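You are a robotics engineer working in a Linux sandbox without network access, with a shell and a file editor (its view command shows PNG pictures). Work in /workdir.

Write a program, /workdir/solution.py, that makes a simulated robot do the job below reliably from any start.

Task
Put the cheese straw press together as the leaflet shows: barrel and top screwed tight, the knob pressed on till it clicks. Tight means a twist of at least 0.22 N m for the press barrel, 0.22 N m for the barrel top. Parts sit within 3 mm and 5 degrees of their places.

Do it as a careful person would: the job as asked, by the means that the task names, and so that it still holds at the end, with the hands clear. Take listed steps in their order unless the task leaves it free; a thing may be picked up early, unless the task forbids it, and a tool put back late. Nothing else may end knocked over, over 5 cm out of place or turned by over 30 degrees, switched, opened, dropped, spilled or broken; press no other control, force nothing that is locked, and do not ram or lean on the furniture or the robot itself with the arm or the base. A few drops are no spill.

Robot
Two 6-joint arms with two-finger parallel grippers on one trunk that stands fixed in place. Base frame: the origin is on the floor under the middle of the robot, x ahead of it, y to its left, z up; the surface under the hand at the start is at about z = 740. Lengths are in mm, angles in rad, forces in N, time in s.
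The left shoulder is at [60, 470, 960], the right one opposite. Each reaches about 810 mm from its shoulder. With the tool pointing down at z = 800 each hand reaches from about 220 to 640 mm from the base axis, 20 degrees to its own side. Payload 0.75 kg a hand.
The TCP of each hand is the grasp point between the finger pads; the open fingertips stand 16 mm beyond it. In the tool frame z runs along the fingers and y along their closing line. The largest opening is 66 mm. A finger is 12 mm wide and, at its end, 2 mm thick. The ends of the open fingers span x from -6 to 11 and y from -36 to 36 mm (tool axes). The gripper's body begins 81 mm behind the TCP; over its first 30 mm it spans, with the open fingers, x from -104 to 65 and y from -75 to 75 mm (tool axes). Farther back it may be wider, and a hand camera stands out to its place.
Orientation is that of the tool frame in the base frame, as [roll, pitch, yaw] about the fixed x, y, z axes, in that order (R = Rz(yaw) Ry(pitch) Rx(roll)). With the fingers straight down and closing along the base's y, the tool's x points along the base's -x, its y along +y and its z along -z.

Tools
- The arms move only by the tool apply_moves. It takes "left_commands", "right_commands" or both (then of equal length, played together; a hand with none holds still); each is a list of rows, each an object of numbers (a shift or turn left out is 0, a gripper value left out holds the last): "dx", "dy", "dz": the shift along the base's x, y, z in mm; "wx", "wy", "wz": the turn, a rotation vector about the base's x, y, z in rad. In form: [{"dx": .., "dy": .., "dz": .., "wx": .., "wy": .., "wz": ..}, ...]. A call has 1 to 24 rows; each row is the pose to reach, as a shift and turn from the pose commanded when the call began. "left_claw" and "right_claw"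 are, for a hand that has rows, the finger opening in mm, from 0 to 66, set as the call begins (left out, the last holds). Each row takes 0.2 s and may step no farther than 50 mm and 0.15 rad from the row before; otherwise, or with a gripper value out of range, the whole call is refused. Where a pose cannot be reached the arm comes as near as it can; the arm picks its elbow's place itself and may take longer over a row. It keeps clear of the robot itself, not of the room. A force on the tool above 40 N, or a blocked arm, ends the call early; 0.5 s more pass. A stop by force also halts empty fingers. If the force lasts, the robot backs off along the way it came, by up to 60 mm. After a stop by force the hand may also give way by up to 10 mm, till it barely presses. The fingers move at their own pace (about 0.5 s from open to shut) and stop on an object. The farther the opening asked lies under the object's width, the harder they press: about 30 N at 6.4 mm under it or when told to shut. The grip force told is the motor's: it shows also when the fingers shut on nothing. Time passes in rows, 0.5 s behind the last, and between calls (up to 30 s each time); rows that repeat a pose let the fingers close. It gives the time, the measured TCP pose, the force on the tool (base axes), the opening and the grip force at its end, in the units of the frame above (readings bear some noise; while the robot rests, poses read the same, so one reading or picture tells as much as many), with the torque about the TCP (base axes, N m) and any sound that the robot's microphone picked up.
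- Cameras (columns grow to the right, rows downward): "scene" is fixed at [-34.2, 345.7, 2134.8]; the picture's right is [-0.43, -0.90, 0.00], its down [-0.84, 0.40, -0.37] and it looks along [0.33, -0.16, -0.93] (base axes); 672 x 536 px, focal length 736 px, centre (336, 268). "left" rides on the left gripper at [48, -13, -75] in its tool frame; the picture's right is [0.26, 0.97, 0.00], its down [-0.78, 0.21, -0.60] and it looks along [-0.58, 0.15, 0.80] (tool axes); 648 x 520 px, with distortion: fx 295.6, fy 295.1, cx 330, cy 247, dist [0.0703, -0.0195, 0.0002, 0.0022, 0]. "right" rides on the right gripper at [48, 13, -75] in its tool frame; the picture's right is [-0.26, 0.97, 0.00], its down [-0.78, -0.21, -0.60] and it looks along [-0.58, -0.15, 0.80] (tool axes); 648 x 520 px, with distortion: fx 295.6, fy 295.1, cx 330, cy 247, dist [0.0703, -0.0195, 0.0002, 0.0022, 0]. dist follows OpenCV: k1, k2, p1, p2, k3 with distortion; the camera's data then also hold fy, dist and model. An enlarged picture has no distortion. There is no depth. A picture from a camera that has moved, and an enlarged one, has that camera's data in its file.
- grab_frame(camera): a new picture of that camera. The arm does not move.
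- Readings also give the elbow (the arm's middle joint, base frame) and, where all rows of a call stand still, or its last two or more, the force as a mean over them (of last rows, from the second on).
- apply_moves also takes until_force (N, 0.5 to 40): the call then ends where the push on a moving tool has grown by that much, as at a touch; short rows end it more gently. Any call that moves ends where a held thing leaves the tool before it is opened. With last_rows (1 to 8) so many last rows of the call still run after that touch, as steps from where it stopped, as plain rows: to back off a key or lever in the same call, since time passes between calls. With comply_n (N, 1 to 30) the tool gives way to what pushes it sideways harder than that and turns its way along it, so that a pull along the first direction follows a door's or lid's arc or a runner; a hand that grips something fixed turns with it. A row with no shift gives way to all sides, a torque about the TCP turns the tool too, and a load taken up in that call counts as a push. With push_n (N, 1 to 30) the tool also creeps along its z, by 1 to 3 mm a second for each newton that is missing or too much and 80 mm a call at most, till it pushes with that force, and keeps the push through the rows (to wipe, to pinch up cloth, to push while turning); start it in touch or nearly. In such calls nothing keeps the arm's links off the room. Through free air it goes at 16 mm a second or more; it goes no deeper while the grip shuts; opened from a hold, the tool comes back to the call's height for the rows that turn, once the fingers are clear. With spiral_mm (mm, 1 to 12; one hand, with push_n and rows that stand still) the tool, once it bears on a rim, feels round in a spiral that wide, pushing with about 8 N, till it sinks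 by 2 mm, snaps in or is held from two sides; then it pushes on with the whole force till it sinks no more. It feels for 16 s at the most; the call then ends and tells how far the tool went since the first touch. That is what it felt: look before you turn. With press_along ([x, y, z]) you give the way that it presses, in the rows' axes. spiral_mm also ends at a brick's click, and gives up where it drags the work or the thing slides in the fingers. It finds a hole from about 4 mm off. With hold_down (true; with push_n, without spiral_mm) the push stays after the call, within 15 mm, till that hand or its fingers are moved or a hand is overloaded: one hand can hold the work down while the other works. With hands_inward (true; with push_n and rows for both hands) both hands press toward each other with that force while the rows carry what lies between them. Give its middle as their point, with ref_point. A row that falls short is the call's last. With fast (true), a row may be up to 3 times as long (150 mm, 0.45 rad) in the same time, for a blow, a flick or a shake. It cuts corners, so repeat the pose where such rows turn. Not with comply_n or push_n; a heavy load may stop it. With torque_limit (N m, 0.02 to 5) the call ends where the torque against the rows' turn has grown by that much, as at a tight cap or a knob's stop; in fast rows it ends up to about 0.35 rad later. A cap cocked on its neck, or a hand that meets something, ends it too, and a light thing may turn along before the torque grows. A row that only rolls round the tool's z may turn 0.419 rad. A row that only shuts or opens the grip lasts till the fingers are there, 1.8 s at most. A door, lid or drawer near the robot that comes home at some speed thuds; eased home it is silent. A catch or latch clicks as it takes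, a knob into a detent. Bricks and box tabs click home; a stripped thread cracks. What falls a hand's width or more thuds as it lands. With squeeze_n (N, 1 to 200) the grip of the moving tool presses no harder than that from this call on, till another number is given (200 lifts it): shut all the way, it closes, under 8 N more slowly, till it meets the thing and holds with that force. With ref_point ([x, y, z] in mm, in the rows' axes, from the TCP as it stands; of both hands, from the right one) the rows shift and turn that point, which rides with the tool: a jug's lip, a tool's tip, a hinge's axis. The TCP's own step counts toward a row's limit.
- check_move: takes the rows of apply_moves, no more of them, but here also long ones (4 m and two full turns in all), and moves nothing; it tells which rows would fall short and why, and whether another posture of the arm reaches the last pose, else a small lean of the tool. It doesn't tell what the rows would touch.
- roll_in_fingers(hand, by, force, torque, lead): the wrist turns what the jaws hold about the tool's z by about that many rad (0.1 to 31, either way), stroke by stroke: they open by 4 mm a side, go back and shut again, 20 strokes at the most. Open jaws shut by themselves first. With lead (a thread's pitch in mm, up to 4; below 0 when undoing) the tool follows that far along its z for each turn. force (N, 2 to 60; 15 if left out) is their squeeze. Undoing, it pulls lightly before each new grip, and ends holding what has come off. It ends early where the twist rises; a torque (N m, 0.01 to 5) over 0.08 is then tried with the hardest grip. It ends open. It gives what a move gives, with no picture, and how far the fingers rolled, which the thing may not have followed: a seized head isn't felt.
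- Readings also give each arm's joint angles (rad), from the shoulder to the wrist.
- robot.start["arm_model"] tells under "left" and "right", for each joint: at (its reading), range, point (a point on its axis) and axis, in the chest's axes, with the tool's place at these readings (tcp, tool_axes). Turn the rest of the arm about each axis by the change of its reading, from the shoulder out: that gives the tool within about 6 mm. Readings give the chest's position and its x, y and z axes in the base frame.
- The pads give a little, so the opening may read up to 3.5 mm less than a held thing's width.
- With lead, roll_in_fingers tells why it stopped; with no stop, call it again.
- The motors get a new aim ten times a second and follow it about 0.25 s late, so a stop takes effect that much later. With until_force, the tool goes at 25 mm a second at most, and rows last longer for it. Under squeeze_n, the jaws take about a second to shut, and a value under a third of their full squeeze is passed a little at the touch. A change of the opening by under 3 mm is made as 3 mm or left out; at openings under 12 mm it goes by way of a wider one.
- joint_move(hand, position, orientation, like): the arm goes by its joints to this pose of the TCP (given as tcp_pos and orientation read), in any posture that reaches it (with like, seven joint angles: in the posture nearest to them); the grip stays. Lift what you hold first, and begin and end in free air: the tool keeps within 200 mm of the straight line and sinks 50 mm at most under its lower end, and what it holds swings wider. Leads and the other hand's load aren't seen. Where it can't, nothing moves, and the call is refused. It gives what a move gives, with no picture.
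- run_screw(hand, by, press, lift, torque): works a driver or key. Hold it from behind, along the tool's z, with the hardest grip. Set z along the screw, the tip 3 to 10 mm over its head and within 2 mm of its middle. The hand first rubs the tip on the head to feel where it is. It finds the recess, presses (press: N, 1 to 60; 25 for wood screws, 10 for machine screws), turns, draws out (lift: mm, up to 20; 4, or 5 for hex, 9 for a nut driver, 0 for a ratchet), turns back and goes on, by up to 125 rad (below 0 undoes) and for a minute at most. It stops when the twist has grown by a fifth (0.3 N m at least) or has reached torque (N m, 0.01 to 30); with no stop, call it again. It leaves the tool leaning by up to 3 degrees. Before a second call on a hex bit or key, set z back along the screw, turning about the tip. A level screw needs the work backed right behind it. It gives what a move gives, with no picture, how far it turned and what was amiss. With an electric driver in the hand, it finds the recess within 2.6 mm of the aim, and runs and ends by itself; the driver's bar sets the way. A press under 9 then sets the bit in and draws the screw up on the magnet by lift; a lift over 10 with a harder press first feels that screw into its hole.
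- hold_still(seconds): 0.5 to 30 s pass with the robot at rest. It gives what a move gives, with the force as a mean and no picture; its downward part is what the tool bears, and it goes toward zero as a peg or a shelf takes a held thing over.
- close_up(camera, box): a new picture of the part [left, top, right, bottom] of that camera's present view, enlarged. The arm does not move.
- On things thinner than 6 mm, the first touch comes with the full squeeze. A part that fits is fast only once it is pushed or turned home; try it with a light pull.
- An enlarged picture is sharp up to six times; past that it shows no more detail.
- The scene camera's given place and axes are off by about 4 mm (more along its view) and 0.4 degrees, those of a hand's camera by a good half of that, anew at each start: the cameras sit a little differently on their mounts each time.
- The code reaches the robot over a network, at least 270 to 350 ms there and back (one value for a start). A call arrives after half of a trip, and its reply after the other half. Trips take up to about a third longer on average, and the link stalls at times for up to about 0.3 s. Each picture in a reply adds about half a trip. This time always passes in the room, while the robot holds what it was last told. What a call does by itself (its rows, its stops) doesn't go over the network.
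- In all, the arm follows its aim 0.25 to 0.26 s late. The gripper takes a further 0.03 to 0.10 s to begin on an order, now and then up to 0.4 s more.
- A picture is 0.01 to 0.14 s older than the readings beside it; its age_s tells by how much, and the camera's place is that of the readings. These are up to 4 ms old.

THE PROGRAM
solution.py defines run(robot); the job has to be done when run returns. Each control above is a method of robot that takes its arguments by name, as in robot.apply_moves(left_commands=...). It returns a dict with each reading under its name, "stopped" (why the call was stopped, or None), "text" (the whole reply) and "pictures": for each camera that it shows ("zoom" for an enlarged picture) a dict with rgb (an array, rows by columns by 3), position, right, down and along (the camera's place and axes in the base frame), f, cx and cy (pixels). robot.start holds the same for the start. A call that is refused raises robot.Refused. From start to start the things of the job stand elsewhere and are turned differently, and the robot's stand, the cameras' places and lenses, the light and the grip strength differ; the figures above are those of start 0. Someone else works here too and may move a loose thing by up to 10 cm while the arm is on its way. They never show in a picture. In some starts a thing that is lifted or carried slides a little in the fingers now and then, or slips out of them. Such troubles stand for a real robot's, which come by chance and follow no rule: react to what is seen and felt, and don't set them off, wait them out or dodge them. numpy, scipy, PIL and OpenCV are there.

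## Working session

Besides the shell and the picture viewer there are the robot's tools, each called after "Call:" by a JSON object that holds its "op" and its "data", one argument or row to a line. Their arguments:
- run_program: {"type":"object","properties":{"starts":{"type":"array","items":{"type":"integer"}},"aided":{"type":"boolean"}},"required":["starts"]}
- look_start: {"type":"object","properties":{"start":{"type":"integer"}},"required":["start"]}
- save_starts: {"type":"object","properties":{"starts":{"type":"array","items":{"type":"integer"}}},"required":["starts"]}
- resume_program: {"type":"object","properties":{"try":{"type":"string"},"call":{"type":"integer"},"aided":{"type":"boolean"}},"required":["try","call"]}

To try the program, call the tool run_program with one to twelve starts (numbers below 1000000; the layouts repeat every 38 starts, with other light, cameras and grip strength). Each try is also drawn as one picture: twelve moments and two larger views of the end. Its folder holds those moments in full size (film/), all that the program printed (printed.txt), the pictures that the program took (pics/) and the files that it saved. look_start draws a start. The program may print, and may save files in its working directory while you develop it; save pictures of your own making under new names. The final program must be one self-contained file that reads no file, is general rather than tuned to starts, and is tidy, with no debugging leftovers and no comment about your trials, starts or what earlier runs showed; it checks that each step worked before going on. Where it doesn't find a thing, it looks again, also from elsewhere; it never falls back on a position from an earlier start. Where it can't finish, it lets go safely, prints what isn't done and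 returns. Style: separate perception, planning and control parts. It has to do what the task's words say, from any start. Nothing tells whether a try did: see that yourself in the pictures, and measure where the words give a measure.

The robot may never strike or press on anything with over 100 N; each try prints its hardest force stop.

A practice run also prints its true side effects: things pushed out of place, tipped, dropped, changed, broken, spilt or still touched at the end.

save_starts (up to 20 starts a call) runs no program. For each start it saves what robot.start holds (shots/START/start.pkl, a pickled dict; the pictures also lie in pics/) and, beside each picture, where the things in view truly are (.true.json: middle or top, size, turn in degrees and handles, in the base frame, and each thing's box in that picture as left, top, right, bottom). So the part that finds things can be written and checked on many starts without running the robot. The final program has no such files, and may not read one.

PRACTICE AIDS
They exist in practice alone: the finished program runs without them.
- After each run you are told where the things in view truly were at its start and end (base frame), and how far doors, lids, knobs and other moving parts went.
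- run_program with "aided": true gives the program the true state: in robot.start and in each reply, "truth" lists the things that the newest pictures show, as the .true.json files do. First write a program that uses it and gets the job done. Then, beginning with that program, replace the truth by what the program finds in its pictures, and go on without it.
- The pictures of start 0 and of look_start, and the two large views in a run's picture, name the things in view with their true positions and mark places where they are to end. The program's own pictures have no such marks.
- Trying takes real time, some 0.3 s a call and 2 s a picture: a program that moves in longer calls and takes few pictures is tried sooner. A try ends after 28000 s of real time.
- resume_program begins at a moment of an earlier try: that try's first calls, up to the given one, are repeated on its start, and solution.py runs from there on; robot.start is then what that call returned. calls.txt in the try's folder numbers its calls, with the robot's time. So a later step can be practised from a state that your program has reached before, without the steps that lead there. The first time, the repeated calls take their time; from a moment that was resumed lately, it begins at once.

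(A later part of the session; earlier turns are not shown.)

View /tmp/m334.png

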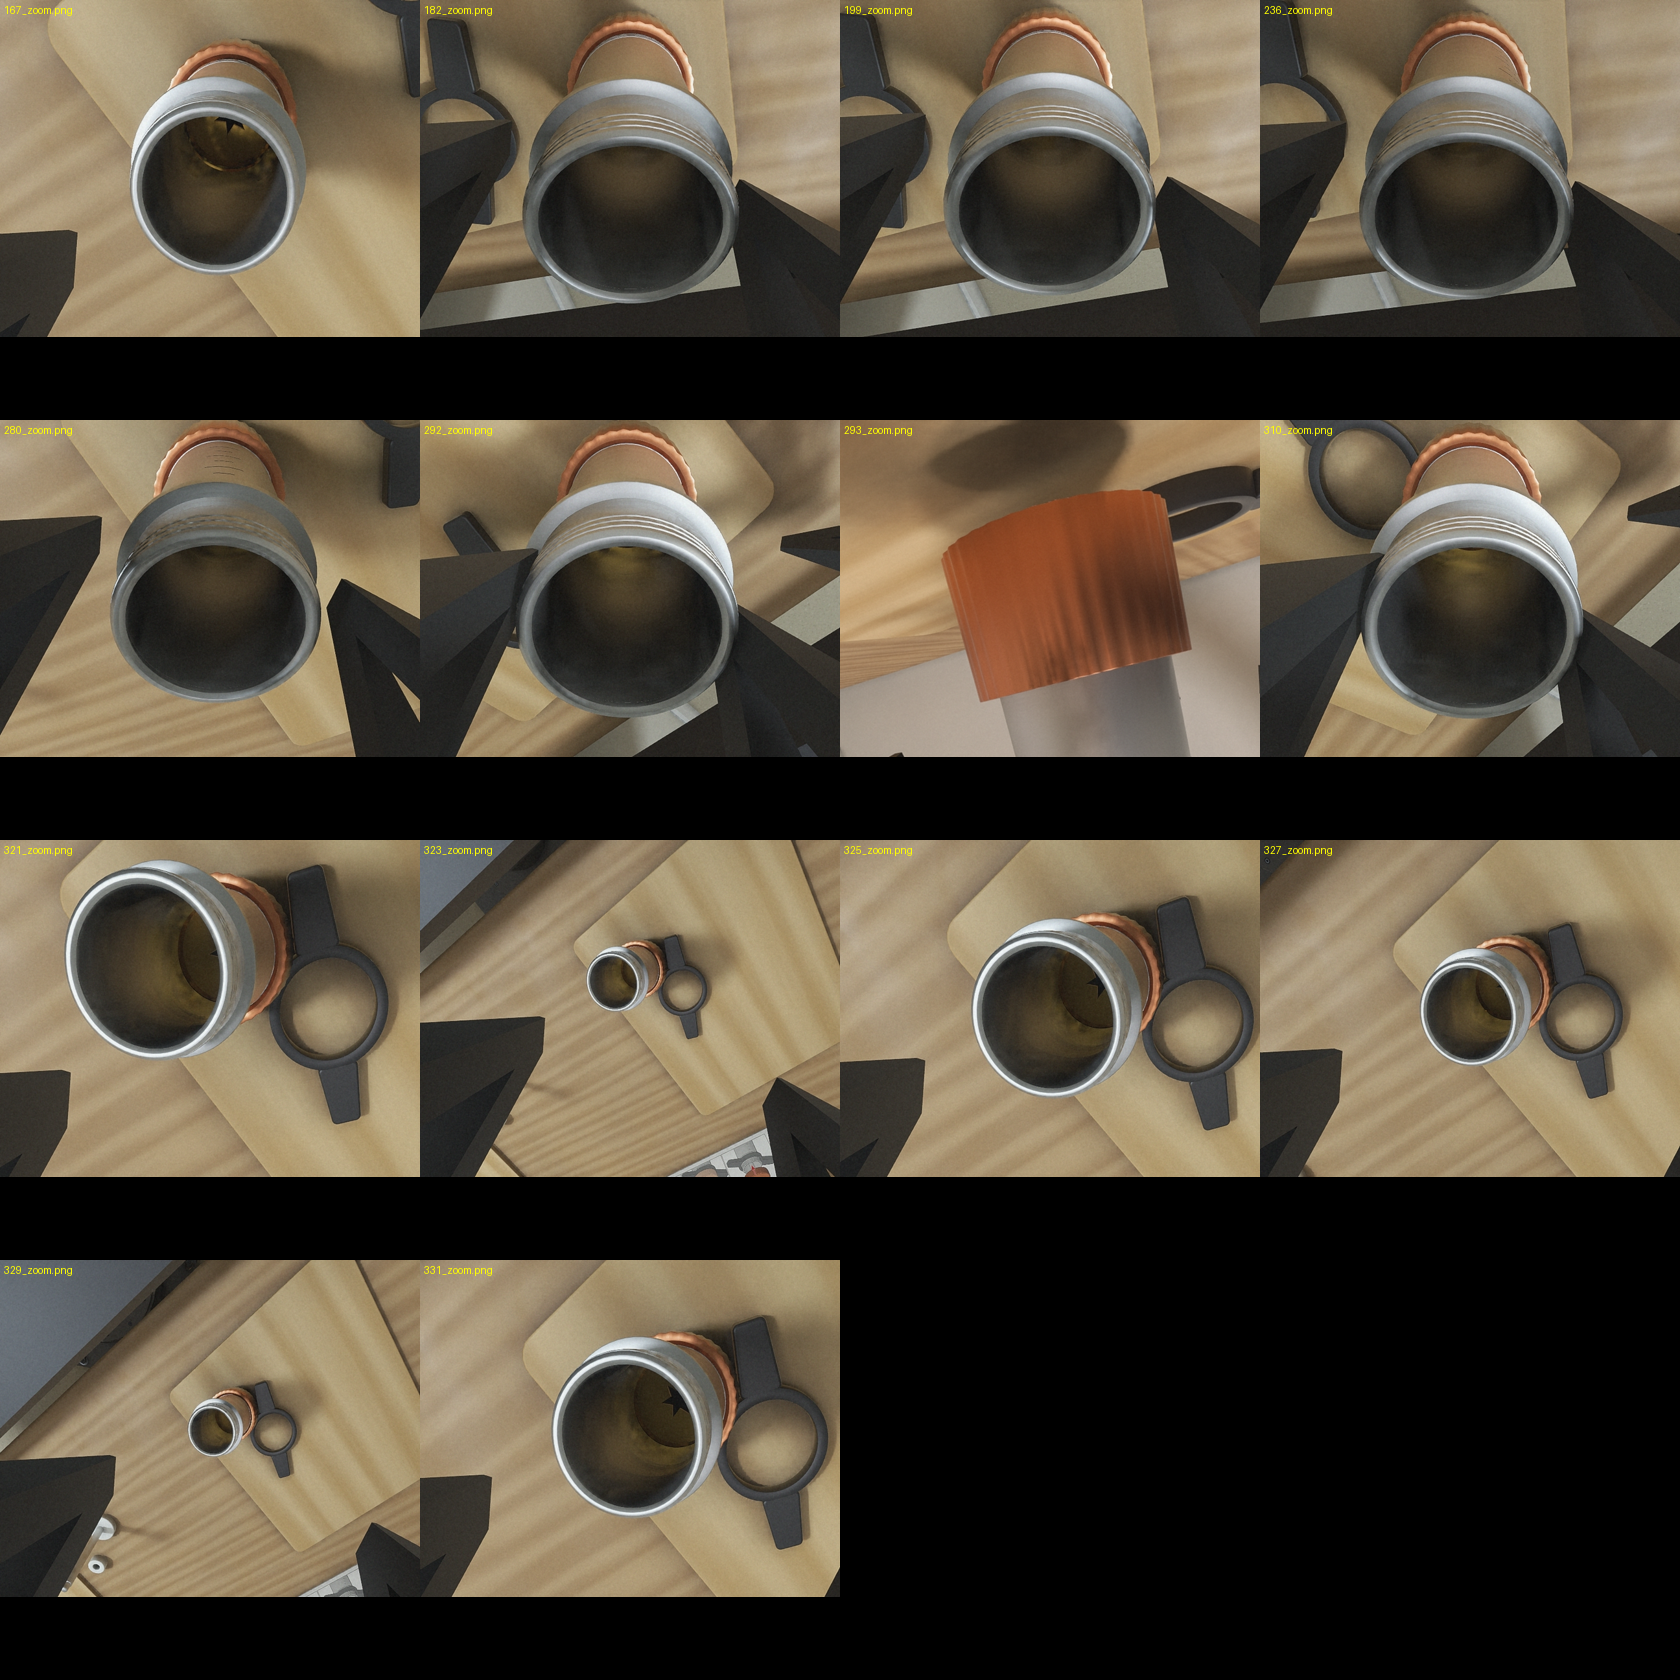

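```bash
cd /workdir && cat src/60_control.py && cat dev/probe.py dev/stub.py dev/build.py; ls runs | tail -60 | tr '\n' ' '
```

```text
# ======================================================================================
# Control: the arms
# ======================================================================================

ROW_KEYS = ("dx", "dy", "dz", "wx", "wy", "wz")
STIFFNESS = np.array([43.0, 265.0, 227.0, 10.4, 37.0, 10.4])
JOINT_SCATTER = np.array([0.001, 0.003, 0.002, 0.0015, 0.0015, 0.0015])
AIM_DRIFT = np.array([0.6] * 3 + [0.0015] * 3)
FAST, BRISK, SLOW, CREEP = (40.0, 0.125), (22.0, 0.08), (8.0, 0.04), (2.0, 0.012)


class Arm:
    """One arm's readings and its aim, which has to lead the soft joints by their sag and friction."""

    def __init__(self, rig, hand):
        self.rig, self.hand = rig, hand
        self.nominal = Kinematics(rig.robot.start, hand)
        self.kin = Kinematics(rig.robot.start, hand)
        self.held = self.hold = self.resting = None
        self.wide = self.width = 66.0
        self.friction_trim = np.zeros(6)
        self.read(rig.robot.start)
        self.lose_aim()

    def read(self, reply):
        rough = np.array(reply[self.hand + "_joint angles"])[Kinematics.REAL_JOINTS]
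        read = pose(reply[self.hand + "_tcp_pos"], from_rpy(reply[self.hand + "_orientation"]))
        weight = np.array([0.01] * 3 + [1.0] * 3)
        self.joints = rough + np.linalg.lstsq(
            np.vstack([self.nominal.jacobian(rough) * weight[:, None], np.eye(6)]),
            np.concatenate([difference(self.nominal.forward(rough), read) * weight, np.zeros(6)]), rcond=None)[0]
        self.force = np.array(reply.get(self.hand + "_mean force", reply[self.hand + "_ft_force"]))
        self.torque = np.array(reply[self.hand + "_torque"])
        self.opening = reply[self.hand + "_opening"]
        if self.held is not None:
            self.held.frame = self.tool @ self.hold

    @property
    def tool(self):
        return self.kin.forward(self.joints)

    def body(self, joints):
        return np.vstack(arm_balls(self.kin, joints, hand_balls(self.hand, self.opening)))

    def lose_aim(self):
        """After a stop the aim is known only as far as the readings tell."""
        self.aim = self.joints + self.lead(self.joints, np.zeros(6))
        self.doubt = np.diag([12.0] * 3 + [0.03] * 3) ** 2

    def lead(self, joints, direction):
        """How far the aim has to lie ahead of joints that move in this direction."""
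        load = self.kin.weight_torques(joints)
        sag = np.array([0.0, -0.005 - 0.0026 * load[1], -0.0055, -0.012 * load[3], 0.0015 - 0.011 * load[4], 0.0])
        friction = np.array([0.0025, 0.006 + 0.002 * abs(load[1]), 0.0075, 0.0028, 0.0036, 0.0028])
        return sag + (friction + self.friction_trim) * direction

    def strain(self, joints, force, point=None):
        """The further lead with which the tool pushes with a force (N) at a point."""
        return self.kin.jacobian(joints, point)[:3].T @ np.asarray(force, float) / 1000.0 / STIFFNESS

    def send(self, aims, claw=None):
        """Play aims as rows, with more rows where a step is too long."""
        poses = [self.nominal.forward(self.aim)]
        steps = [self.aim]
        for aim in aims:
            step = difference(poses[-1], self.nominal.forward(aim))
            count = int(max(norm(step[:3]) / 47.0, norm(step[3:]) / 0.145)) + 1
            steps += list(np.linspace(steps[-1], aim, count + 1)[1:])
            poses += [self.nominal.forward(q) for q in steps[-count:]]
        options = {} if claw is None else {self.hand + "_claw": float(np.clip(claw, 0.0, 66.0))}
        for first in range(0, len(steps) - 1, 24):
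            rows = [dict(zip(ROW_KEYS, map(float, difference(poses[first], p)))) for p in poses[first + 1:first + 25]]
            self.command("apply_moves", steps[first + len(rows)], **{self.hand + "_commands": rows}, **options)

    def command(self, tool, aim, **arguments):
        """Make a call that is to end at an aim, and check that it got there."""
        reply = self.rig.call(tool, **arguments)
        if reply["stopped"] or "out of reach" in reply["text"]:
            self.lose_aim()
            if "now the measured one" in reply["text"]:
                self.aim = self.joints.copy()
            raise Trouble("the %s hand was stopped: %s" % (self.hand, reply["stopped"] or "a row fell short"))
        self.aim = aim

    def pace_path(self, path, pace):
        """Joints along a path, one for each row, gathering and losing speed gently."""
        poses = [self.nominal.forward(q) for q in path]
        steps = [difference(a, b) for a, b in zip(poses, poses[1:])]
        cost = [max(norm(s[:3]) / pace[0], norm(s[3:]) / pace[1], np.abs(b - a).max() / (1.5 * pace[1]), 1e-6)
                for s, a, b in zip(steps, path, path[1:])]
        along = np.concatenate([[0.0], np.cumsum(cost)])
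        for count in itertools.count(1):
            speeds = np.minimum(1.0, np.minimum(0.5 * np.arange(1, count + 1), 0.3 * np.arange(count, 0, -1)))
            if speeds.sum() >= along[-1]:
                marks = np.cumsum(speeds) * along[-1] / speeds.sum()
                return np.array([np.interp(marks, along, column) for column in np.array(path).T]).T

    def follow(self, path, pace=FAST, claw=None, rest=2, free=True, push=None):
        """Take the joints along a path from where they are; in free air, learn from where they end."""
        begin = self.joints
        rows = self.pace_path([begin] + list(path), pace)
        direction, turning_point, aims = np.zeros(6), begin.copy(), []
        for joints in rows:
            moved = joints - turning_point
            fresh = np.abs(moved) > 0.0015
            direction[fresh] = np.sign(moved[fresh])
            turning_point[fresh] = joints[fresh]
            aims.append(joints + self.lead(joints, direction) + (0.0 if push is None else self.strain(joints, push)))
        self.send(aims + aims[-1:] * rest, claw)
        if free and rest > 0:
            if norm((self.kin.forward(rows[-1]) - self.tool)[:3, 3]) > 8.0 and norm(self.force) > 16.0:
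                raise Trouble("the %s hand has met something" % self.hand)
            self.learn(rows[-1] - self.joints, direction, np.ptp(np.vstack([begin, rows]), axis=0))

    def traverse(self, path, claw):
        """Follow a route; rows cannot be relied on where the wrist is nearly straight, so go by the joints there."""
        straight = [k for k, joints in enumerate(path[:-1]) if abs(joints[4]) < STRAIGHT_WRIST]
        if straight:
            self.follow(path[:straight[0]], claw=claw, rest=0)
            path = path[straight[0]:]
            with contextlib.suppress(Refusal):
                beyond = straight[-1] + 1 - straight[0]
                aim = path[beyond] + self.lead(path[beyond], np.sign(path[beyond] - self.joints))
                tool = self.nominal.forward(aim)
                self.command("joint_move", aim, hand=self.hand, position=tool[:3, 3].tolist(), orientation=to_rpy(tool),
                             like=np.insert(aim, 2, 0.0).tolist())
                path = path[beyond:]
        self.follow(path, claw=claw, rest=3)

    def learn(self, shortfall, direction, travel):
        """Book what the joints fell short by on the aim, and a little of it on their friction."""
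        self.doubt += np.diag(AIM_DRIFT * (0.15 + min(travel.max() / 0.3, 1.0))) ** 2
        jacobian = self.nominal.jacobian(self.joints)
        inverted = np.linalg.pinv(jacobian, 1e-5)
        doubt = inverted @ self.doubt @ inverted.T
        gain = doubt @ np.linalg.inv(doubt + np.diag(np.where(travel > 0.012, JOINT_SCATTER, 4.0 * JOINT_SCATTER)) ** 2)
        self.aim = self.aim - gain @ shortfall
        self.doubt = jacobian @ (doubt - gain @ doubt) @ jacobian.T
        left_over = np.clip(shortfall - gain @ shortfall, -0.004, 0.004)
        self.friction_trim = np.clip(self.friction_trim + 0.2 * (travel > 0.012) * direction * left_over, -0.002, 0.004)

    def joints_for(self, tool, near):
        joints = self.kin.solve(tool, near)
        if joints is None:
            raise Trouble("the place is beyond the %s hand's reach" % self.hand)
        return joints

    def straight(self, *goals):
        """Joints along straight ways from pose to pose."""
        path = [self.joints]
        for goal in goals:
            piece = straight_path(self.kin, path[-1], goal)
            if piece is None:
                raise Trouble("the %s hand cannot go straight on from here" % self.hand)
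            path += piece
        return path[1:]

    def glide(self, goal, pace=BRISK, **options):
        self.follow(self.straight(goal), pace, **options)

    def line_up(self, goal, way, tolerance=0.8):
        """Come to a pose along a way, again from a little back until the readings agree with it."""
        self.follow(self.straight(shifted(goal, -12.0 * way), goal), BRISK)
        for _ in range(3):
            error = (goal - self.tool)[:3, 3]
            if norm(np.cross(error, way)) < tolerance and abs(error @ way) < 2.0:
                break
            self.doubt += np.diag(1.5 * AIM_DRIFT) ** 2
            self.follow(self.straight(shifted(goal, -10.0 * way), goal), SLOW)

    def advance(self, goal, way, beyond=0.0, pace=SLOW):
        """Go on to a pose, aiming beyond it, where something may be in the way; tells by how much it fell short."""
        self.glide(shifted(goal, beyond * way), pace, free=False)
        return float((goal - self.tool)[:3, 3] @ way)

    def bear_down(self, goals, force):
        """Play poses, one a row, while the push downwards goes over to a force (N) as it is read."""
        joints = self.joints
        slack = self.aim - joints - self.lead(joints, np.zeros(6))
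        unit_push = self.strain(joints, -UP)
        jacobian = self.kin.jacobian(joints)
        present = jacobian[2] @ slack / (jacobian[2] @ unit_push)
        wanted = present + force - self.force[2]
        aims = []
        for goal, push in zip(goals, np.linspace(present, wanted, len(goals) + 1)[1:]):
            joints = self.joints_for(shifted(goal, UP * (self.tool[2, 3] - goal[2, 3])), joints)
            aims.append(joints + self.lead(joints, np.zeros(6)) + push * unit_push)
        self.send(aims + aims[-1:] * 2)

    def feel_in(self, goal):
        """Feel round for the way down to a pose, pressing lightly; tells whether the tool got lower."""
        for radius in (1.5, 2.5, 3.5, 4.5):
            level = shifted(goal, UP * (self.tool[2, 3] - goal[2, 3]))
            circle = [shifted(level, radius * heading(turn)) for turn in np.linspace(0.0, 2 * math.pi, 9)]
            self.follow(self.straight(*circle, level), CREEP, free=False, push=-3.0 * UP)
            if self.advance(goal, -UP, 2.0) < 3.0:
                return True
        return False

    def set_claw(self, opening):
        """Open or shut the fingers while the arm stays where it is, without strain."""
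        rows = 3 + int(abs(self.opening - opening) / 25.0)
        self.send([self.joints + self.lead(self.joints, np.zeros(6))] * rows, opening)

    def grip(self, width):
        """Shut the fingers; tells whether they met something of this width."""
        self.set_claw(0.0)
        for _ in range(2):
            if self.opening > width + 1.5:
                self.set_claw(0.0)
        return width - 4.5 < self.opening < width + 2.0

    def let_go(self):
        self.held = None
        self.set_claw(self.wide)
        if self.opening < self.wide - 3.0:
            self.set_claw(self.wide)


class Rig:
    """The link to the robot: its arms, its cameras and its microphone."""

    def __init__(self, robot):
        self.robot = robot
        self.arms = {hand: Arm(self, hand) for hand in HANDS}
        self.scene_error = np.eye(4)
        self.reply = robot.start
        self.wood = {}
        self.sounds = []

    def call(self, tool, **arguments):
        try:
            self.reply = getattr(self.robot, tool)(**arguments)
        except self.robot.Refused as reason:
            raise Refusal("%s was refused: %s" % (tool, reason)) from None
        for arm in self.arms.values():
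            arm.read(self.reply)
        self.sounds += [line for line in self.reply["text"].splitlines() if line.startswith("heard")]
        return self.reply

    def camera_frame(self, camera):
        if camera == "scene":
            return picture_pose(self.robot.start["pictures"]["scene"]) @ self.scene_error
        return self.arms[camera].tool @ self.arms[camera].kin.mount

    def look(self, camera, points=None, margin=0.0):
        """A picture, enlarged to take in just these points and a margin (mm) round them."""
        lens = self.robot.start["pictures"][camera]
        if points is None:
            picture = undistorted(self.robot.grab_frame(camera=camera)["pictures"][camera])
        else:
            box = zoom_box(lens, transform(inverse(self.camera_frame(camera)), np.atleast_2d(points)), margin)
            picture = self.robot.close_up(camera=camera, box=box)["pictures"]["zoom"]
        if camera == "scene":
            view = View(picture, camera)
            view.frame = view.read_frame @ self.scene_error
        else:
            arm = self.arms[camera]
            view = View(picture, camera, arm.nominal, arm.joints)
            place_view(view, arm.kin)
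            cover_fingers(view, arm.opening)
        view.wood = self.wood.get(camera)
        return view




import numpy as np, cv2
def run(robot):
    s = robot.start
    print(s["text"][:900])
    for k in range(3):
        r = robot.grab_frame(camera="right")
        cv2.imwrite("probe_right_%d.png" % k, r["pictures"]["right"]["rgb"][..., ::-1])
        print(r.get("time"), [t for t in r.get("truth", []) if "plunger" in str(t)][:1])
        r = robot.close_up(camera="scene", box=[230, 230, 430, 430])
        cv2.imwrite("probe_scene_%d.png" % k, r["pictures"]["zoom"]["rgb"][..., ::-1])
        print(r.get("time"), [t for t in r.get("truth", []) if "plunger" in str(t)][:1])
import sys; sys.path.insert(0,'/workdir/dev')
from live import *
import glob,re,sys
s=''.join(open(f).read().rstrip('\n')+'\n\n\n' for f in sorted(glob.glob('/workdir/src/*.py'))).rstrip('\n')+'\n'
out=sys.argv[1] if len(sys.argv)>1 else '/workdir/solution.py'
compile(s,out,'exec'); open(out,'w').write(s); print(out,len(s.splitlines()),'lines')
053_start127 053_start128 053_start133 053_start134 053_start135 054_start28 054_start29 054_start30 054_start31 054_start32 054_start33 054_start34 054_start35 054_start36 054_start37 055_start37 056_start37 057_start37 058_start31 058_start33 058_start35 058_start36 058_start37 059_start113 059_start69 059_start75 060_start31 061_start107 061_start154 061_start159 061_start165 061_start169 061_start63 061_start66 061_start67 061_start68 061_start70 061_start72 061_start74 062_start228 062_start232 062_start236 062_start240 062_start244 062_start248 062_start252 062_start257 062_start261 062_start265 063_start252 063_start305 063_start309 063_start313 063_start317 063_start322 063_start326 063_start330 063_start334 063_start338 063_start341 
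```

```bash
cd /workdir && sed -n 150,405p src/45_finding.py
```

```text
    chosen = []
    while len(chosen) < count and worth.max() > 0.1:
        chosen.append(views[worth.argmax()])
        worth *= [norm(view.eye - chosen[-1].eye) > 5.0 for view in views]
    return chosen


def likeness(part, views, shifts, blur, screens=()):
    """How well the edges and the colour in the views go with a part, for each of some shifts."""
    edges, colours, length, count = np.zeros(len(shifts)), np.zeros(len(shifts)), 0.0, 0
    for view in views:
        points, tangents, weights = outline(view, part, part.shape.size / 7.0, screens)
        faces = transform(part.frame, part.shape.faces(transform(inverse(part.frame), view.eye)))
        faces = faces[view.sees(faces, screens)]
        if len(points):
            across = in_picture(view, points, tangents)[1]
            level = level_for(blur * view.scale_at(part.middle))
            grain = sample(view.grain(level), view.project(points + shifts[:, None]) / 2.0 ** level, cv2.BORDER_CONSTANT)
            edges += (grain[..., 0] * (across[:, 0] ** 2 - across[:, 1] ** 2)
                      + grain[..., 1] * 2.0 * across[:, 0] * across[:, 1]) @ weights
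            length += weights.sum()
        if len(faces):
            colours += tint(shades_at(view, faces + shifts[:, None], 0.7) - view.wood, part.shape.colour).sum(axis=1)
            count += len(faces)
    return edges / (length + 12.0), (colours + 3.0) / (count + 4.0)


def level_shifts(reach, step):
    return np.array([(x, y, 0.0) for x in np.arange(-reach, reach + 0.1, step) for y in np.arange(-reach, reach + 0.1, step)])


def slide_onto(part, views, shifts, blur, screens=()):
    """The part at that shift which goes best with the views, and how well it does."""
    edges, colours = likeness(part, views, shifts, blur, screens)
    worth = edges + 0.25 * colours
    return float(worth.max()), Part(part.shape, shifted(part.frame, shifts[worth.argmax()]))


def merit(fit):
    """How sure a fit is, from 0 to about 1, by its edges and its colour."""
    colour = likeness(fit.part, fit.views, np.zeros((1, 3)), 1.0, fit.screens)[1][0]
    needed = 0.25 if fit.part.shape.colour == "steel" else 0.6
    return fit.score * (0.4 + 0.6 * min(1.0, colour / needed))


def unlike(guesses, least, count):
    """The best few of some (worth, part, floor) guesses that are turned differently or lie on other floors."""
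    chosen = []
    for worth, part, floor in sorted(guesses, key=lambda guess: -guess[0]):
        if worth >= least and all(floor != other or norm(difference(rival.frame, part.frame)[3:]) > 0.5
                                  for _, rival, other in chosen):
            chosen.append((worth, part, floor))
    return chosen[:count]


def fits_at(shape, spot, tilts, views, world, screens=()):
    """Fits of a part near a spot, from the most promising ways for it to lie flat or to lean on a board."""
    around = spot + np.array(list(itertools.product((-1.0, 0.0, 1.0), repeat=3))) * [0.6 * shape.size, 0.6 * shape.size, 10.0]
    views = best_views(views, around, 5)
    reach = 9.0 if shape.height < 100.0 and shape.wings is None else 24.0
    shifts = level_shifts(9.0 if shape.name == "plunger" else reach, 3.0)
    for tilt in tilts if views else ():
        guesses = [slide_onto(Part(shape, frame), views[:3], shifts, 2.5, screens) + (floor,)
                   for floor in world.floors(spot, 14.0 + 2.0 * shape.size * abs(math.sin(tilt)))
                   for frame in lying_poses(shape, tilt, spot, floor)]
        flat = [guess for guess in guesses if not world.is_sunk(guess[1])]
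        tipped = [leaning(part, world) for _, part, _ in unlike(guesses, 0.0, 4)]
        tipped = [slide_onto(part, views[:3], level_shifts(6.0, 2.0), 2.5, screens) + (TABLE_Z,) for part in tipped if part]
        least = max([0.25] + [0.75 * guess[0] for guess in flat + tipped])
        for _, part, floor in unlike(flat, least, 3):
            yield Fit(part, views, pose_spread(5.0, 0.15, 0.15), screens, floor=floor).settle(ROUGH_REACHES)
        for _, part, floor in unlike(tipped, least, 2):
            yield Fit(part, views, pose_spread(5.0, 0.035, 0.15), screens, floor=floor).settle(ROUGH_REACHES)


def evidence(fit):
    """Of fits to one thing, the true one explains the most edges and lies within the pictures; most things stand."""
    axis = np.linspace(fit.part.at(0.0), fit.part.at(fit.part.shape.height), 8)
    within = max((view.inside(view.project(axis)).mean() for view in fit.views), default=0.0)
    return fit.seen ** 0.3 * (merit(fit) - 0.2) * (1.2 if fit.part.tilt < 0.4 else 1.0) * (0.2 + 0.8 * within)


def polished(fit, tries=6):
    """The best of some fits that begin a little aside of a given one."""
    random, shape = np.random.default_rng(0), fit.part.shape
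    spread = pose_spread(3.0, 0.1, 0.1)
    for _ in range(tries):
        pivot = pose(fit.part.at(shape.bulk))
        jolt = nudge(random.normal(size=6) * ([0.8] * 3 + [2.0 / shape.size] * 3))
        other = Fit(Part(shape, pivot @ jolt @ inverse(pivot) @ fit.part.frame), fit.views, spread, fit.screens, floor=fit.floor)
        fit = max(fit, other.settle(ROUGH_REACHES[-5:]), key=lambda each: each.score)
    return fit


def best_fit(fits):
    best = max(fits, key=evidence, default=None)
    return polished(best) if best is not None and 0.2 < merit(best) < 0.62 else best


def overlaps(part, others):
    core = np.array([part.at(part.shape.bulk)])
    return any(other.distance(core)[0] < 0.0 for other in others)


def find_parts(names, views, world, area=None):
    """The best fit for each of the named parts that the views show, no two in one place."""
    area = area or (world.table_low - 20.0, world.table_high)
    taken = [part for part in world.parts.values() if part.frame is not None and part.name not in names]
    found = []
    for shape in (SHAPES[name] for name in names):
        searches = [[(spot, tilts) for spot in colour_spots(views, world, shape, TABLE_Z + height, area)[:6]]
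                    for height, tilts in ([(100.0, shape.rests[:2]), (28.0, shape.rests)] if shape.name == "barrel"
                                          else [(17.0, shape.rests)])]
        for spot, tilts in filter(None, itertools.chain(*itertools.zip_longest(*searches))):
            fit = best_fit(fit for fit in fits_at(shape, spot, tilts, views, world) if not overlaps(fit.part, taken))
            if fit is not None:
                found.append(fit)
                if merit(fit) > GOOD_FIT:
                    break
    result = {}
    for fit in sorted(found, key=merit, reverse=True):
        if fit.part.name not in result and merit(fit) > POOR_FIT and not overlaps(fit.part, taken):
            result[fit.part.name] = fit
            taken.append(fit.part)
    return result


def star_height(frame, view, heights):
    """The height on a die's axis about which the view is most like a six-pointed star, and how much so."""
    turns = np.arange(48) * math.pi / 24.0
    circles = np.arange(5.0, 8.6, 0.7)[:, None, None] * np.stack([np.cos(turns), np.sin(turns), 0.0 * turns], axis=1)
    aside = unit(np.cross(transform(inverse(frame), view.eye), UP))

    def starriness(height, off):
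        shades = shades_at(view, transform(frame, circles + height * UP + off * aside), 0.3).mean(axis=0)
        waves = np.sum(np.abs(np.fft.rfft(shades, axis=0)) ** 2, axis=1)
        return waves[6] / (waves[2:12].sum() + 0.3)

    worth, height = max((starriness(height, off), height) for height in heights for off in (-1.2, -0.6, 0.0, 0.6, 1.2))
    return height, worth


def brass_share(ring, view):
    """How much of the inside of a standing ring looks like the die."""
    points = transform(ring.frame, [radius * heading(turn) + 18.0 * UP for radius in (10.0, 13.0, 16.0)
                                    for turn in np.arange(12) * math.pi / 6.0])
    seen = view.sees(points, [ring])
    return float(np.sum(seen * tint(shades_at(view, points[None], 0.7) - view.wood, "brass")) / (seen.sum() + 1.0))


def fit_cocked(ring, view):
    """The likeliest pose of a die that is wedged aslant in a ring, and how star-like its hole then looks."""
    frames = [pose(ring.at(28.0), rotation(0.6 * heading(turn))) @ pose(-6.0 * UP) for turn in np.arange(24) * math.pi / 12.0]
    fits = [Fit(Part(SHAPES["die"], frame), [view], pose_spread(1.0, 0.1), [ring]).settle(ROUGH_REACHES[3:]) for frame in frames]
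    fit, worth = max(((fit, star_height(fit.part.frame, view, (1.0, 2.5, 4.0))[1]) for fit in fits),
                     key=lambda entry: entry[0].score + entry[1])
    return fit.part.frame, worth


def finished(fit):
    return fit.settle((0.5, 0.35, 0.35), fit.part.shape.size / 25.0)


def lowered(fit, world):
    """One view hardly tells how high the end of a lying rod is: with nothing under it, it is on the floor."""
    part = fit.part
    rod = np.linspace(part.at(0.0), part.at(part.shape.height), 12)
    edge = world.board_gap(rod)
    if edge.min() < 12.0 and edge.max() > -12.0 or any(other.distance(rod).min() < 20.0 for other in fit.screens):
        return fit
    axis = part.frame[:3, 2]
    axes = turn_onto(axis, unit(axis * [1.0, 1.0, 0.0]) + UP / math.tan(part.shape.lying)) @ part.frame[:3, :3]
    guess = slide_onto(Part(part.shape, pose(part.at(0.0), axes)), fit.views, level_shifts(3.0, 1.5), 1.5, fit.screens)[1]
    return Fit(guess, fit.views, pose_spread(3.0, 0.005, 0.1), fit.screens, floor=fit.floor).settle(ROUGH_REACHES)


def refit(part, views, world, screens=()):
    """A closer fit of a loose part that is about where it was; None if the views do not show it there."""
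    lowest = part.rims[:, 2].min()
    floor = min(world.floors(part.middle, 1e3), key=lambda z: abs(z - lowest)) if lowest < TABLE_Z + 22.0 else None
    fits = [Fit(part, views, pose_spread(5.0, tilt, 0.1), screens, floor=floor).settle(ROUGH_REACHES) for tilt in (0.03, 0.1)]
    fits += fits_at(part.shape, part.at(part.shape.bulk), part.shape.rests, views, world, screens)
    fit = best_fit([fit for fit in fits if not world.is_sunk(fit.part)] or fits)
    if merit(fit) < 0.28 or (fit.score < 0.42 and norm(fit.part.middle - part.middle) > 6.0):
        return None
    if part.name == "plunger" and fit.part.tilt > 1.0 and abs(fit.part.tilt - part.shape.lying) > 0.03:
        fit = lowered(fit, world)
    if part.name == "die":
        height, worth = star_height(fit.part.frame, views[-1], np.arange(-4.0, 17.0))
        if worth > 0.25 and height > part.shape.height / 2.0:
            fit = Fit(Part(part.shape, fit.part.turned_over), views, pose_spread(1.0, 0.03), screens, floor=fit.floor)
    return finished(fit)


def is_still_there(part, view, screens):
    fit = Fit(part, [view], pose_spread(2.0, 0.05, 0.05), screens).settle(ROUGH_REACHES[4:])
    return merit(fit) > 0.28 and norm(fit.part.at(part.shape.bulk) - part.at(part.shape.bulk)) < 5.0


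def fit_upright(part, view, screens, reach, rise=0.7, lean=0.003):
    """The fit of a part that stands within a reach of its pose, about as high and as straight."""
    found = part
    for far, step in ((reach, 3.0), (6.0, 1.5)) if reach > 20.0 else ((reach, 1.5),):
        moved = [Part(screen.shape, shifted(screen.frame, found.middle - part.middle)) for screen in screens]
        found = slide_onto(found, [view], level_shifts(far, step), step, moved)[1]
    return finished(Fit(found, [view], pose_spread([2.0, 2.0, rise], lean, 0.05), moved).settle(ROUGH_REACHES[3:]))


def fit_on_axis(shape, foot, heights, view, screens):
    """The fit of a part that stands over a point, at about one of some heights."""
    guesses = [slide_onto(Part(shape, frame), [view], level_shifts(1.5, 1.5), 1.5, screens)
               for height in heights for frame in lying_poses(shape, 0.0, foot, foot[2] + height)]
    fits = [Fit(part, [view], pose_spread([1.5, 1.5, 4.0], 0.04, 0.1), screens).settle(ROUGH_REACHES[3:])
            for _, part in sorted(guesses, key=lambda guess: -guess[0])[:2]]
    return finished(max(fits, key=lambda fit: fit.score))


def fit_held(part, view):
    """The fit of a part in the fingers, where it may have slid, swung about the line between the pads or lean on one."""
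    def worth(each):
        return each.score - min(0.15, 0.012 * norm(each.part.middle - part.middle) + 0.2 * angle_between(
            each.part.frame[:3, 2], part.frame[:3, 2]))

    axes, pad = view.tool[:3, :3], transform(view.tool, PAD)
    spread = pose_spread([2.0, 0.7, 2.0], [0.015, 0.05], 0.03, axes)
    fit = Fit(part, [view], spread, pivot=pad).settle(ROUGH_REACHES[4:])
    if fit.score < 0.55:
        length, axis = 12.0 + 0.2 * part.shape.height, part.frame[:3, 2]
        shifts = table_grid(0.0, (-12.0, -length), (12.1, length), 1.5).reshape(-1, 3)[:, :2] @ [np.cross(axes[:, 1], axis), axis]
        small, large = np.linspace(-0.2, 0.2, 9), np.linspace(-1.3, 1.3, 45)
        for leans, swings, tries in (((0.0,), small, 9), ((-0.08, -0.04, 0.04, 0.08), small, 6), ((0.0,), large, 3)):
            guesses = [slide_onto(Part(part.shape, pose(pad, rotation(axes[:, :2] @ turn)) @ shifted(part.frame, -pad)),
                                  [view], shifts, 1.0) for turn in itertools.product(leans, swings)]
            for _, guess in sorted(guesses, key=lambda guess: -guess[0])[:tries]:
                other = Fit(guess, [view], spread, pivot=pad).settle(ROUGH_REACHES[4:])
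                if other.seen > 0.3 * fit.seen and worth(other) > worth(fit):
                    fit = other
            if fit.score > 0.45:
                break
    return finished(fit)


def least_seen(views, world, hint, tried):
    """The place on the table where another look is most needed, near a hint if there is one."""
    grid = table_grid(TABLE_Z + 15.0, world.table_low + 30.0, (760.0, world.table_high[1] - 30.0), 20.0)
    seen = np.zeros(grid.shape[:2], np.float32)
    for view in views:
        seen += view.sees(grid) * (0.6 if view.camera == "scene" else 1.0)
    need = cv2.GaussianBlur(0.3 ** seen * (world.leaflet.distance(grid) > 0.0), (0, 0), 2.5)
    for spot in tried:
        need = need * (1.0 - 0.95 * np.exp(-np.sum((grid - spot)[..., :2] ** 2, axis=-1) / 110.0 ** 2))
    centre, spread = ((450.0, 200.0), 600.0) if hint is None else (hint[:2], 250.0)
    need = need / (1.0 + np.sum((grid[..., :2] - centre) ** 2, axis=-1) / spread ** 2)
    return grid[np.unravel_index(need.argmax(), need.shape)]
```

```bash
cd /workdir && cat dev/live.py; ls runs/061_start68 runs/061_start107 runs/054_start30| head -60; ls dev
```

```text
"""Dev harness: src + cached calibration + comparisons with truth."""
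import sys,glob,pickle,time,os,traceback
for _f in sorted(glob.glob('/workdir/src/*.py')): exec(compile(open(_f).read(),_f,'exec'))
np.set_printoptions(precision=1,suppress=True,linewidth=220)
_run=run; _print=print; TR={}; ST={}; CACHE=True
_log=open('log.txt','w',buffering=1) if '/runs/' in os.getcwd() else sys.stdout
def log(*a): _print('%4.0f #%d'%(ST.get('t',0),ST.get('n',0)),*a,file=_log)
def print(*a):
    if _log is sys.stdout: return _print(*a)
    log('>>>',*a)
    if 'is in place' not in str(a[0]): _print('%4.0f'%ST.get('t',0),*[str(x).replace('; the commanded pose is now the measured one','') for x in a])
def key(S): return '%.1f_%.1f'%(S['left_tcp_pos'][0],S['pictures']['scene']['position'][0])
class Spy:
    def __init__(s,r): s.r=r; s.start=r.start; s.Refused=r.Refused
    def __getattr__(s,n):
        f=getattr(s.r,n)
        def g(**k):
            if n=='joint_move': log('  joint_move',k['hand'],np.array(k['like']))
            try: r=f(**k)
            except s.Refused as e: print('REFUSED',n,e); raise
            ST['n']=ST.get('n',0)+1; ST['t']=r.get('time',ST.get('t',0))
            if 'truth' in r and r['pictures']: ST['now']={t['name'].split()[-1]:t for t in r['truth']}; TR.update(ST['now'])
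            ex=[l for l in r['text'].split('\n') if l.startswith('heard') or 'out of reach' in l]
            if ex or r.get('stopped'): log('   !!',ex,(r.get('stopped') or '')[:70],r.get('left_tcp_pos'),r.get('right_tcp_pos'))
            return r
        return g
def vs(part):
    t=ST.get('now',{}).get(part.name)
    if t is None: return ''
    return 'err %s tilt %.1f/%s'%(part.middle-t['centre'],math.degrees(part.tilt),t['tilt'])
def snap(tag,fit):
    if not fit.views: return
    v=fit.views[0]; im=v.rgb.copy(); P,T,W=outline(v,fit.part,fit.part.shape.size/20,fit.screens)
    for x in v.project(P)+fit.slips[0]: cv2.circle(im,tuple((x*16).round().astype(int)),14,(0,255,0),-1,cv2.LINE_AA,4)
    cv2.imwrite('f%03d_%s_%s.jpg'%(ST.get('n',0),tag,fit.part.name),im[...,::-1])
def _vstate(v):
    d=dict(v.__dict__,_shades={},_grain={}); d['rgb']=cv2.imencode('.jpg',v.rgb,[1,97,cv2.IMWRITE_JPEG_SAMPLING_FACTOR,cv2.IMWRITE_JPEG_SAMPLING_FACTOR_444])[1]; return d
def _vset(v,d): v.__dict__.update(d); v.rgb=cv2.imdecode(d['rgb'],1)
View.__getstate__=_vstate; View.__setstate__=_vset
def _shape(n): return SHAPES[n]
Shape.__reduce__=lambda s:(_shape,(s.name,))
def keep(name,a,k):
    os.makedirs('fits',exist_ok=True); nm=a[0].name if hasattr(a[0],'name') else 'x'
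    pickle.dump((name,a,k,ST.get('now') if name!='find' else TR),open('fits/%03d_%s_%s.pkl'%(ST.get('n',0),name,nm),'wb'))
def wrapf(name):
    f=globals()[name]
    def g(*a,**k):
        if _log is not sys.stdout: keep(name,a,k)
        t=time.process_time(); r=f(*a,**k)
        if _log is sys.stdout: return r
        if r is None: log(name,a[0].name,'None',ST.get('now',{}).get(a[0].name,{}).get('centre'),a[0].middle)
        else: log(name,r.part.name,'%.2f/%.2f'%(r.score,merit(r)),r.part.frame[:3,3],vs(r.part),'%.1fs'%(time.process_time()-t)); snap(name,r)
        return r
    globals()[name]=g
for _n in ('refit','fit_upright','fit_on_axis','fit_held'): wrapf(_n)
_st=is_still_there
def is_still_there(part,view,screens):
    keep('still',(part,view,screens),{}); fit=Fit(part,[view],pose_spread(2.0,0.05,0.05),screens).settle(ROUGH_REACHES[4:]); r=_st(part,view,screens)
    log('  still',part.name,r,'%.2f'%merit(fit),fit.part.at(part.shape.bulk)-part.at(part.shape.bulk)); return r
_fp=find_parts
def find_parts(names,views,world,area=None):
    if _log is not sys.stdout and ST.setdefault('finds',0)<3: ST['finds']+=1; keep('find',(names,views,world,area),{})
    r=_fp(names,views,world,area); log('find',names,' '.join('%s %.2f %s %.0f;'%(n,merit(f),f.part.middle.round(),math.degrees(f.part.tilt)) for n,f in r.items())); return r
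def wrapm(cls,name,after=None,before=None):
    f=getattr(cls,name)
    def g(s,*a,**k):
        if before: before(s,*a)
        t=time.process_time(); r=f(s,*a,**k)
        if after: after(s,r,time.process_time()-t,*a)
        return r
    setattr(cls,name,g)
def state(a): return 'F %s Mz %.2f op %.1f'%(a.force,a.torque[2],a.opening)
wrapm(Arm,'line_up',lambda s,r,t,goal,*a:log('  line_up',s.hand,(s.tool-goal)[:3,3],state(s)))
wrapm(Arm,'advance',lambda s,r,t,goal,*a:log('  advance',s.hand,'z %.0f'%goal[2,3],(s.tool-goal)[:3,3],np.array(a[1:2]),state(s)))
wrapm(Arm,'grip',lambda s,r,t,w:log('  grip',s.hand,r,s.opening,w,'N',s.rig.reply[s.hand+'_finger_force']))
wrapm(Arm,'feel_in',lambda s,r,t,w:log('  feel_in',r))
wrapm(Press,'twist',lambda s,r,t,tool,a,b,p:log('  twist %.1f push %.0f -> %.2f'%(b,p,r),'cal %.3f nom %.3f'%(-s.arm.torque@s.arm.tool[:3,2],-s.arm.torque@s.arm.nominal.forward(s.arm.joints)[:3,2]),(s.arm.tool-tool)[:3,3],state(s.arm)))
wrapm(Press,'push_home',lambda s,r,t,f:log('  push_home',s.clicked))
wrapm(Cell,'measure_hold',lambda s,r,t,a:log('  hold',a.hand,transform(inverse(a.hold),PAD),'lean %.1f'%math.degrees(angle_between(a.hold[:3,2],-UP))))
def _plan(name):
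    def after(s,r,t,part,*a): log(name,part.name,None if r is None else '%s %.1f %s %s'%(r.arm.hand,r.cost,np.array(r.notes['kind']),r.before),'%.1fs'%t)
    wrapm(Cell,name,after)
_plan('plan_fitting_grasp'); _plan('plan_any_grasp'); _plan('plan_moving_grasp')
for _n in ('look_closely','stand','lay_down','hand_over','shift_aside','recover'): wrapm(Cell,_n,before=lambda s,*a,_n=_n:log(_n))
def errors_of(k):
    a=inverse(k.read_stand)@k.stand; b=inverse(k.read_mount)@k.mount
    return np.r_[k.offset,a[:3,3],rotation_vector(a),b[:3,3],rotation_vector(b)]
_cal=Cell.calibrate
def _calibrate(s):
    p='/workdir/dev/cal/%s.pkl'%key(s.rig.robot.start)
    if CACHE and os.path.exists(p):
        c=pickle.load(open(p,'rb'))
        for a in s.arms: a.kin.set_errors(c[a.hand])
        s.rig.scene_error=c['scene']; s.place_leaflet(c['page'])
    else:
        _cal(s); pickle.dump(dict({a.hand:errors_of(a.kin) for a in s.arms},scene=s.rig.scene_error,page=s.page),open(p,'wb'))
Cell.calibrate=_calibrate
def run(robot):
    try: _run(Spy(robot))
    except Exception: print(traceback.format_exc())
    import resource; print('cpu %.0f calls %d MB %d'%(time.process_time(),ST['n'],resource.getrusage(0).ru_maxrss/1024))
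def _yaws():
    n=ST.get('now',{}); r,b=(n.get(k,{}) for k in('ring','barrel'))
    return 'ring %s %s rel %s tilt %s'%(r.get('centre'),r.get('yaw'),(b.get('yaw',0)-r.get('yaw',0)+180)%360-180,r.get('tilt'))
def _steady(s,part,plan):
    t=ST.get('now',{}).get(part.name); log('steady',part.name,part.middle,vs(part),_yaws())
wrapm(Press,'steady',before=_steady)
wrapm(Press,'tighten_barrel',lambda s,r,t,b:log('tighten_barrel',r,s.site,_yaws()))
wrapm(Press,'plan_steadying',lambda s,r,t,*a:log('plan_steadying',s.site,r[0],r[1].notes,r[1].before,'%.1fs'%t))
_Fit=Fit.settle
def _settle(s,*a,**k):
    r=_Fit(s,*a,**k)
    if sys._getframe(1).f_code.co_name=='steady_ring' and _log is not sys.stdout:
        log('ring look %.2f'%r.score,'moved',r.part.middle-Part(r.part.shape,r.guess).middle,vs(r.part)); snap('side',r)
    return r
Fit.settle=_settle
_pr=plan_route
def plan_route(space,begin,end,*a):
    r=_pr(space,begin,end,*a)
    if r is None and _log is not sys.stdout:
        os.makedirs('fits',exist_ok=True); pickle.dump((space,begin,end),open('fits/%03d_route.pkl'%ST.get('n',0),'wb')); log('NO ROUTE',begin,end,space.gaps([begin]).ravel().round(),space.gaps([end]).ravel().round())
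    return r
runs/054_start30:
calls.txt
film
film.png
pics
printed.txt
solution.py

runs/061_start107:
calls.txt
f080_refit_ring.jpg
f082_refit_die.jpg
f092_fit_held_die.jpg
f093_fit_upright_ring.jpg
f100_fit_upright_ring.jpg
f102_refit_barrel.jpg
f109_fit_held_barrel.jpg
f110_fit_upright_ring.jpg
f120_fit_on_axis_barrel.jpg
f120_fit_upright_barrel.jpg
f120_fit_upright_ring.jpg
f135_fit_upright_barrel.jpg
f151_fit_upright_barrel.jpg
f166_fit_upright_barrel.jpg
f197_fit_upright_barrel.jpg
f208_fit_held_barrel.jpg
f209_side_ring.jpg
f218_fit_held_barrel.jpg
f229_fit_on_axis_barrel.jpg
f229_fit_upright_barrel.jpg
f229_fit_upright_ring.jpg
f233_refit_plunger.jpg
f239_fit_held_plunger.jpg
f241_fit_held_plunger.jpg
f251_refit_plunger.jpg
f259_fit_held_plunger.jpg
f263_fit_held_plunger.jpg
f274_refit_plunger.jpg
f284_fit_held_plunger.jpg
f285_fit_upright_barrel.jpg
f296_fit_on_axis_plunger.jpg
f296_fit_upright_barrel.jpg
f298_refit_yoke.jpg
f305_fit_held_yoke.jpg
f306_fit_upright_barrel.jpg
f314_fit_on_axis_yoke.jpg
f314_fit_upright_barrel.jpg
f316_refit_top.jpg
f322_fit_held_top.jpg
f324_fit_held_top.jpg
f332_refit_top.jpg
f341_fit_held_top.jpg
f342_fit_upright_barrel.jpg
f352_fit_on_axis_top.jpg
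f352_fit_upright_barrel.jpg
f352_fit_upright_top.jpg
f375_fit_upright_top.jpg
f390_fit_upright_top.jpg
f418_fit_upright_top.jpg
f449_fit_upright_top.jpg
__pycache__
boards.py
build.py
built_041.py
built_054.py
built_062.py
built_063.py
cal
cal1.pkl
cal1.py
cal2.py
cal3.pkl
cal3.py
cal4.pkl
cal4.py
cal5.py
cal6.py
cal7.py
chk.py
cock.py
cock2.py
cock3.py
cock4.py
cock5.py
collect.py
data.py
drift.py
ed.py
exp.py
far.py
far2.py
find1.py
find2.py
find3.py
fit1.py
flip.py
fr.py
fr2.py
hand.py
helds.py
helds2.py
holdmap.py
leans.py
lg.sh
lib0.py
live.py
load.py
off.py
par.sh
plung.py
port2.py
portraits.py
probe.py
probe2.py
refine.py
refits.py
ringmap.py
ringmap2.py
rnd.py
rnd2.py
route1.py
route2.py
sh.py
sheet.py
show.py
sites.py
src_044
src_047
src_054
src_062
star.py
stub.py
stub_replay.py
stub_survey.py
t.py
tables.py
tables2.py
tables3.py
tables4.py
tables5.py
tables6.py
tables7.py
topin.py
truefits.py
unused.py
ways.py
```

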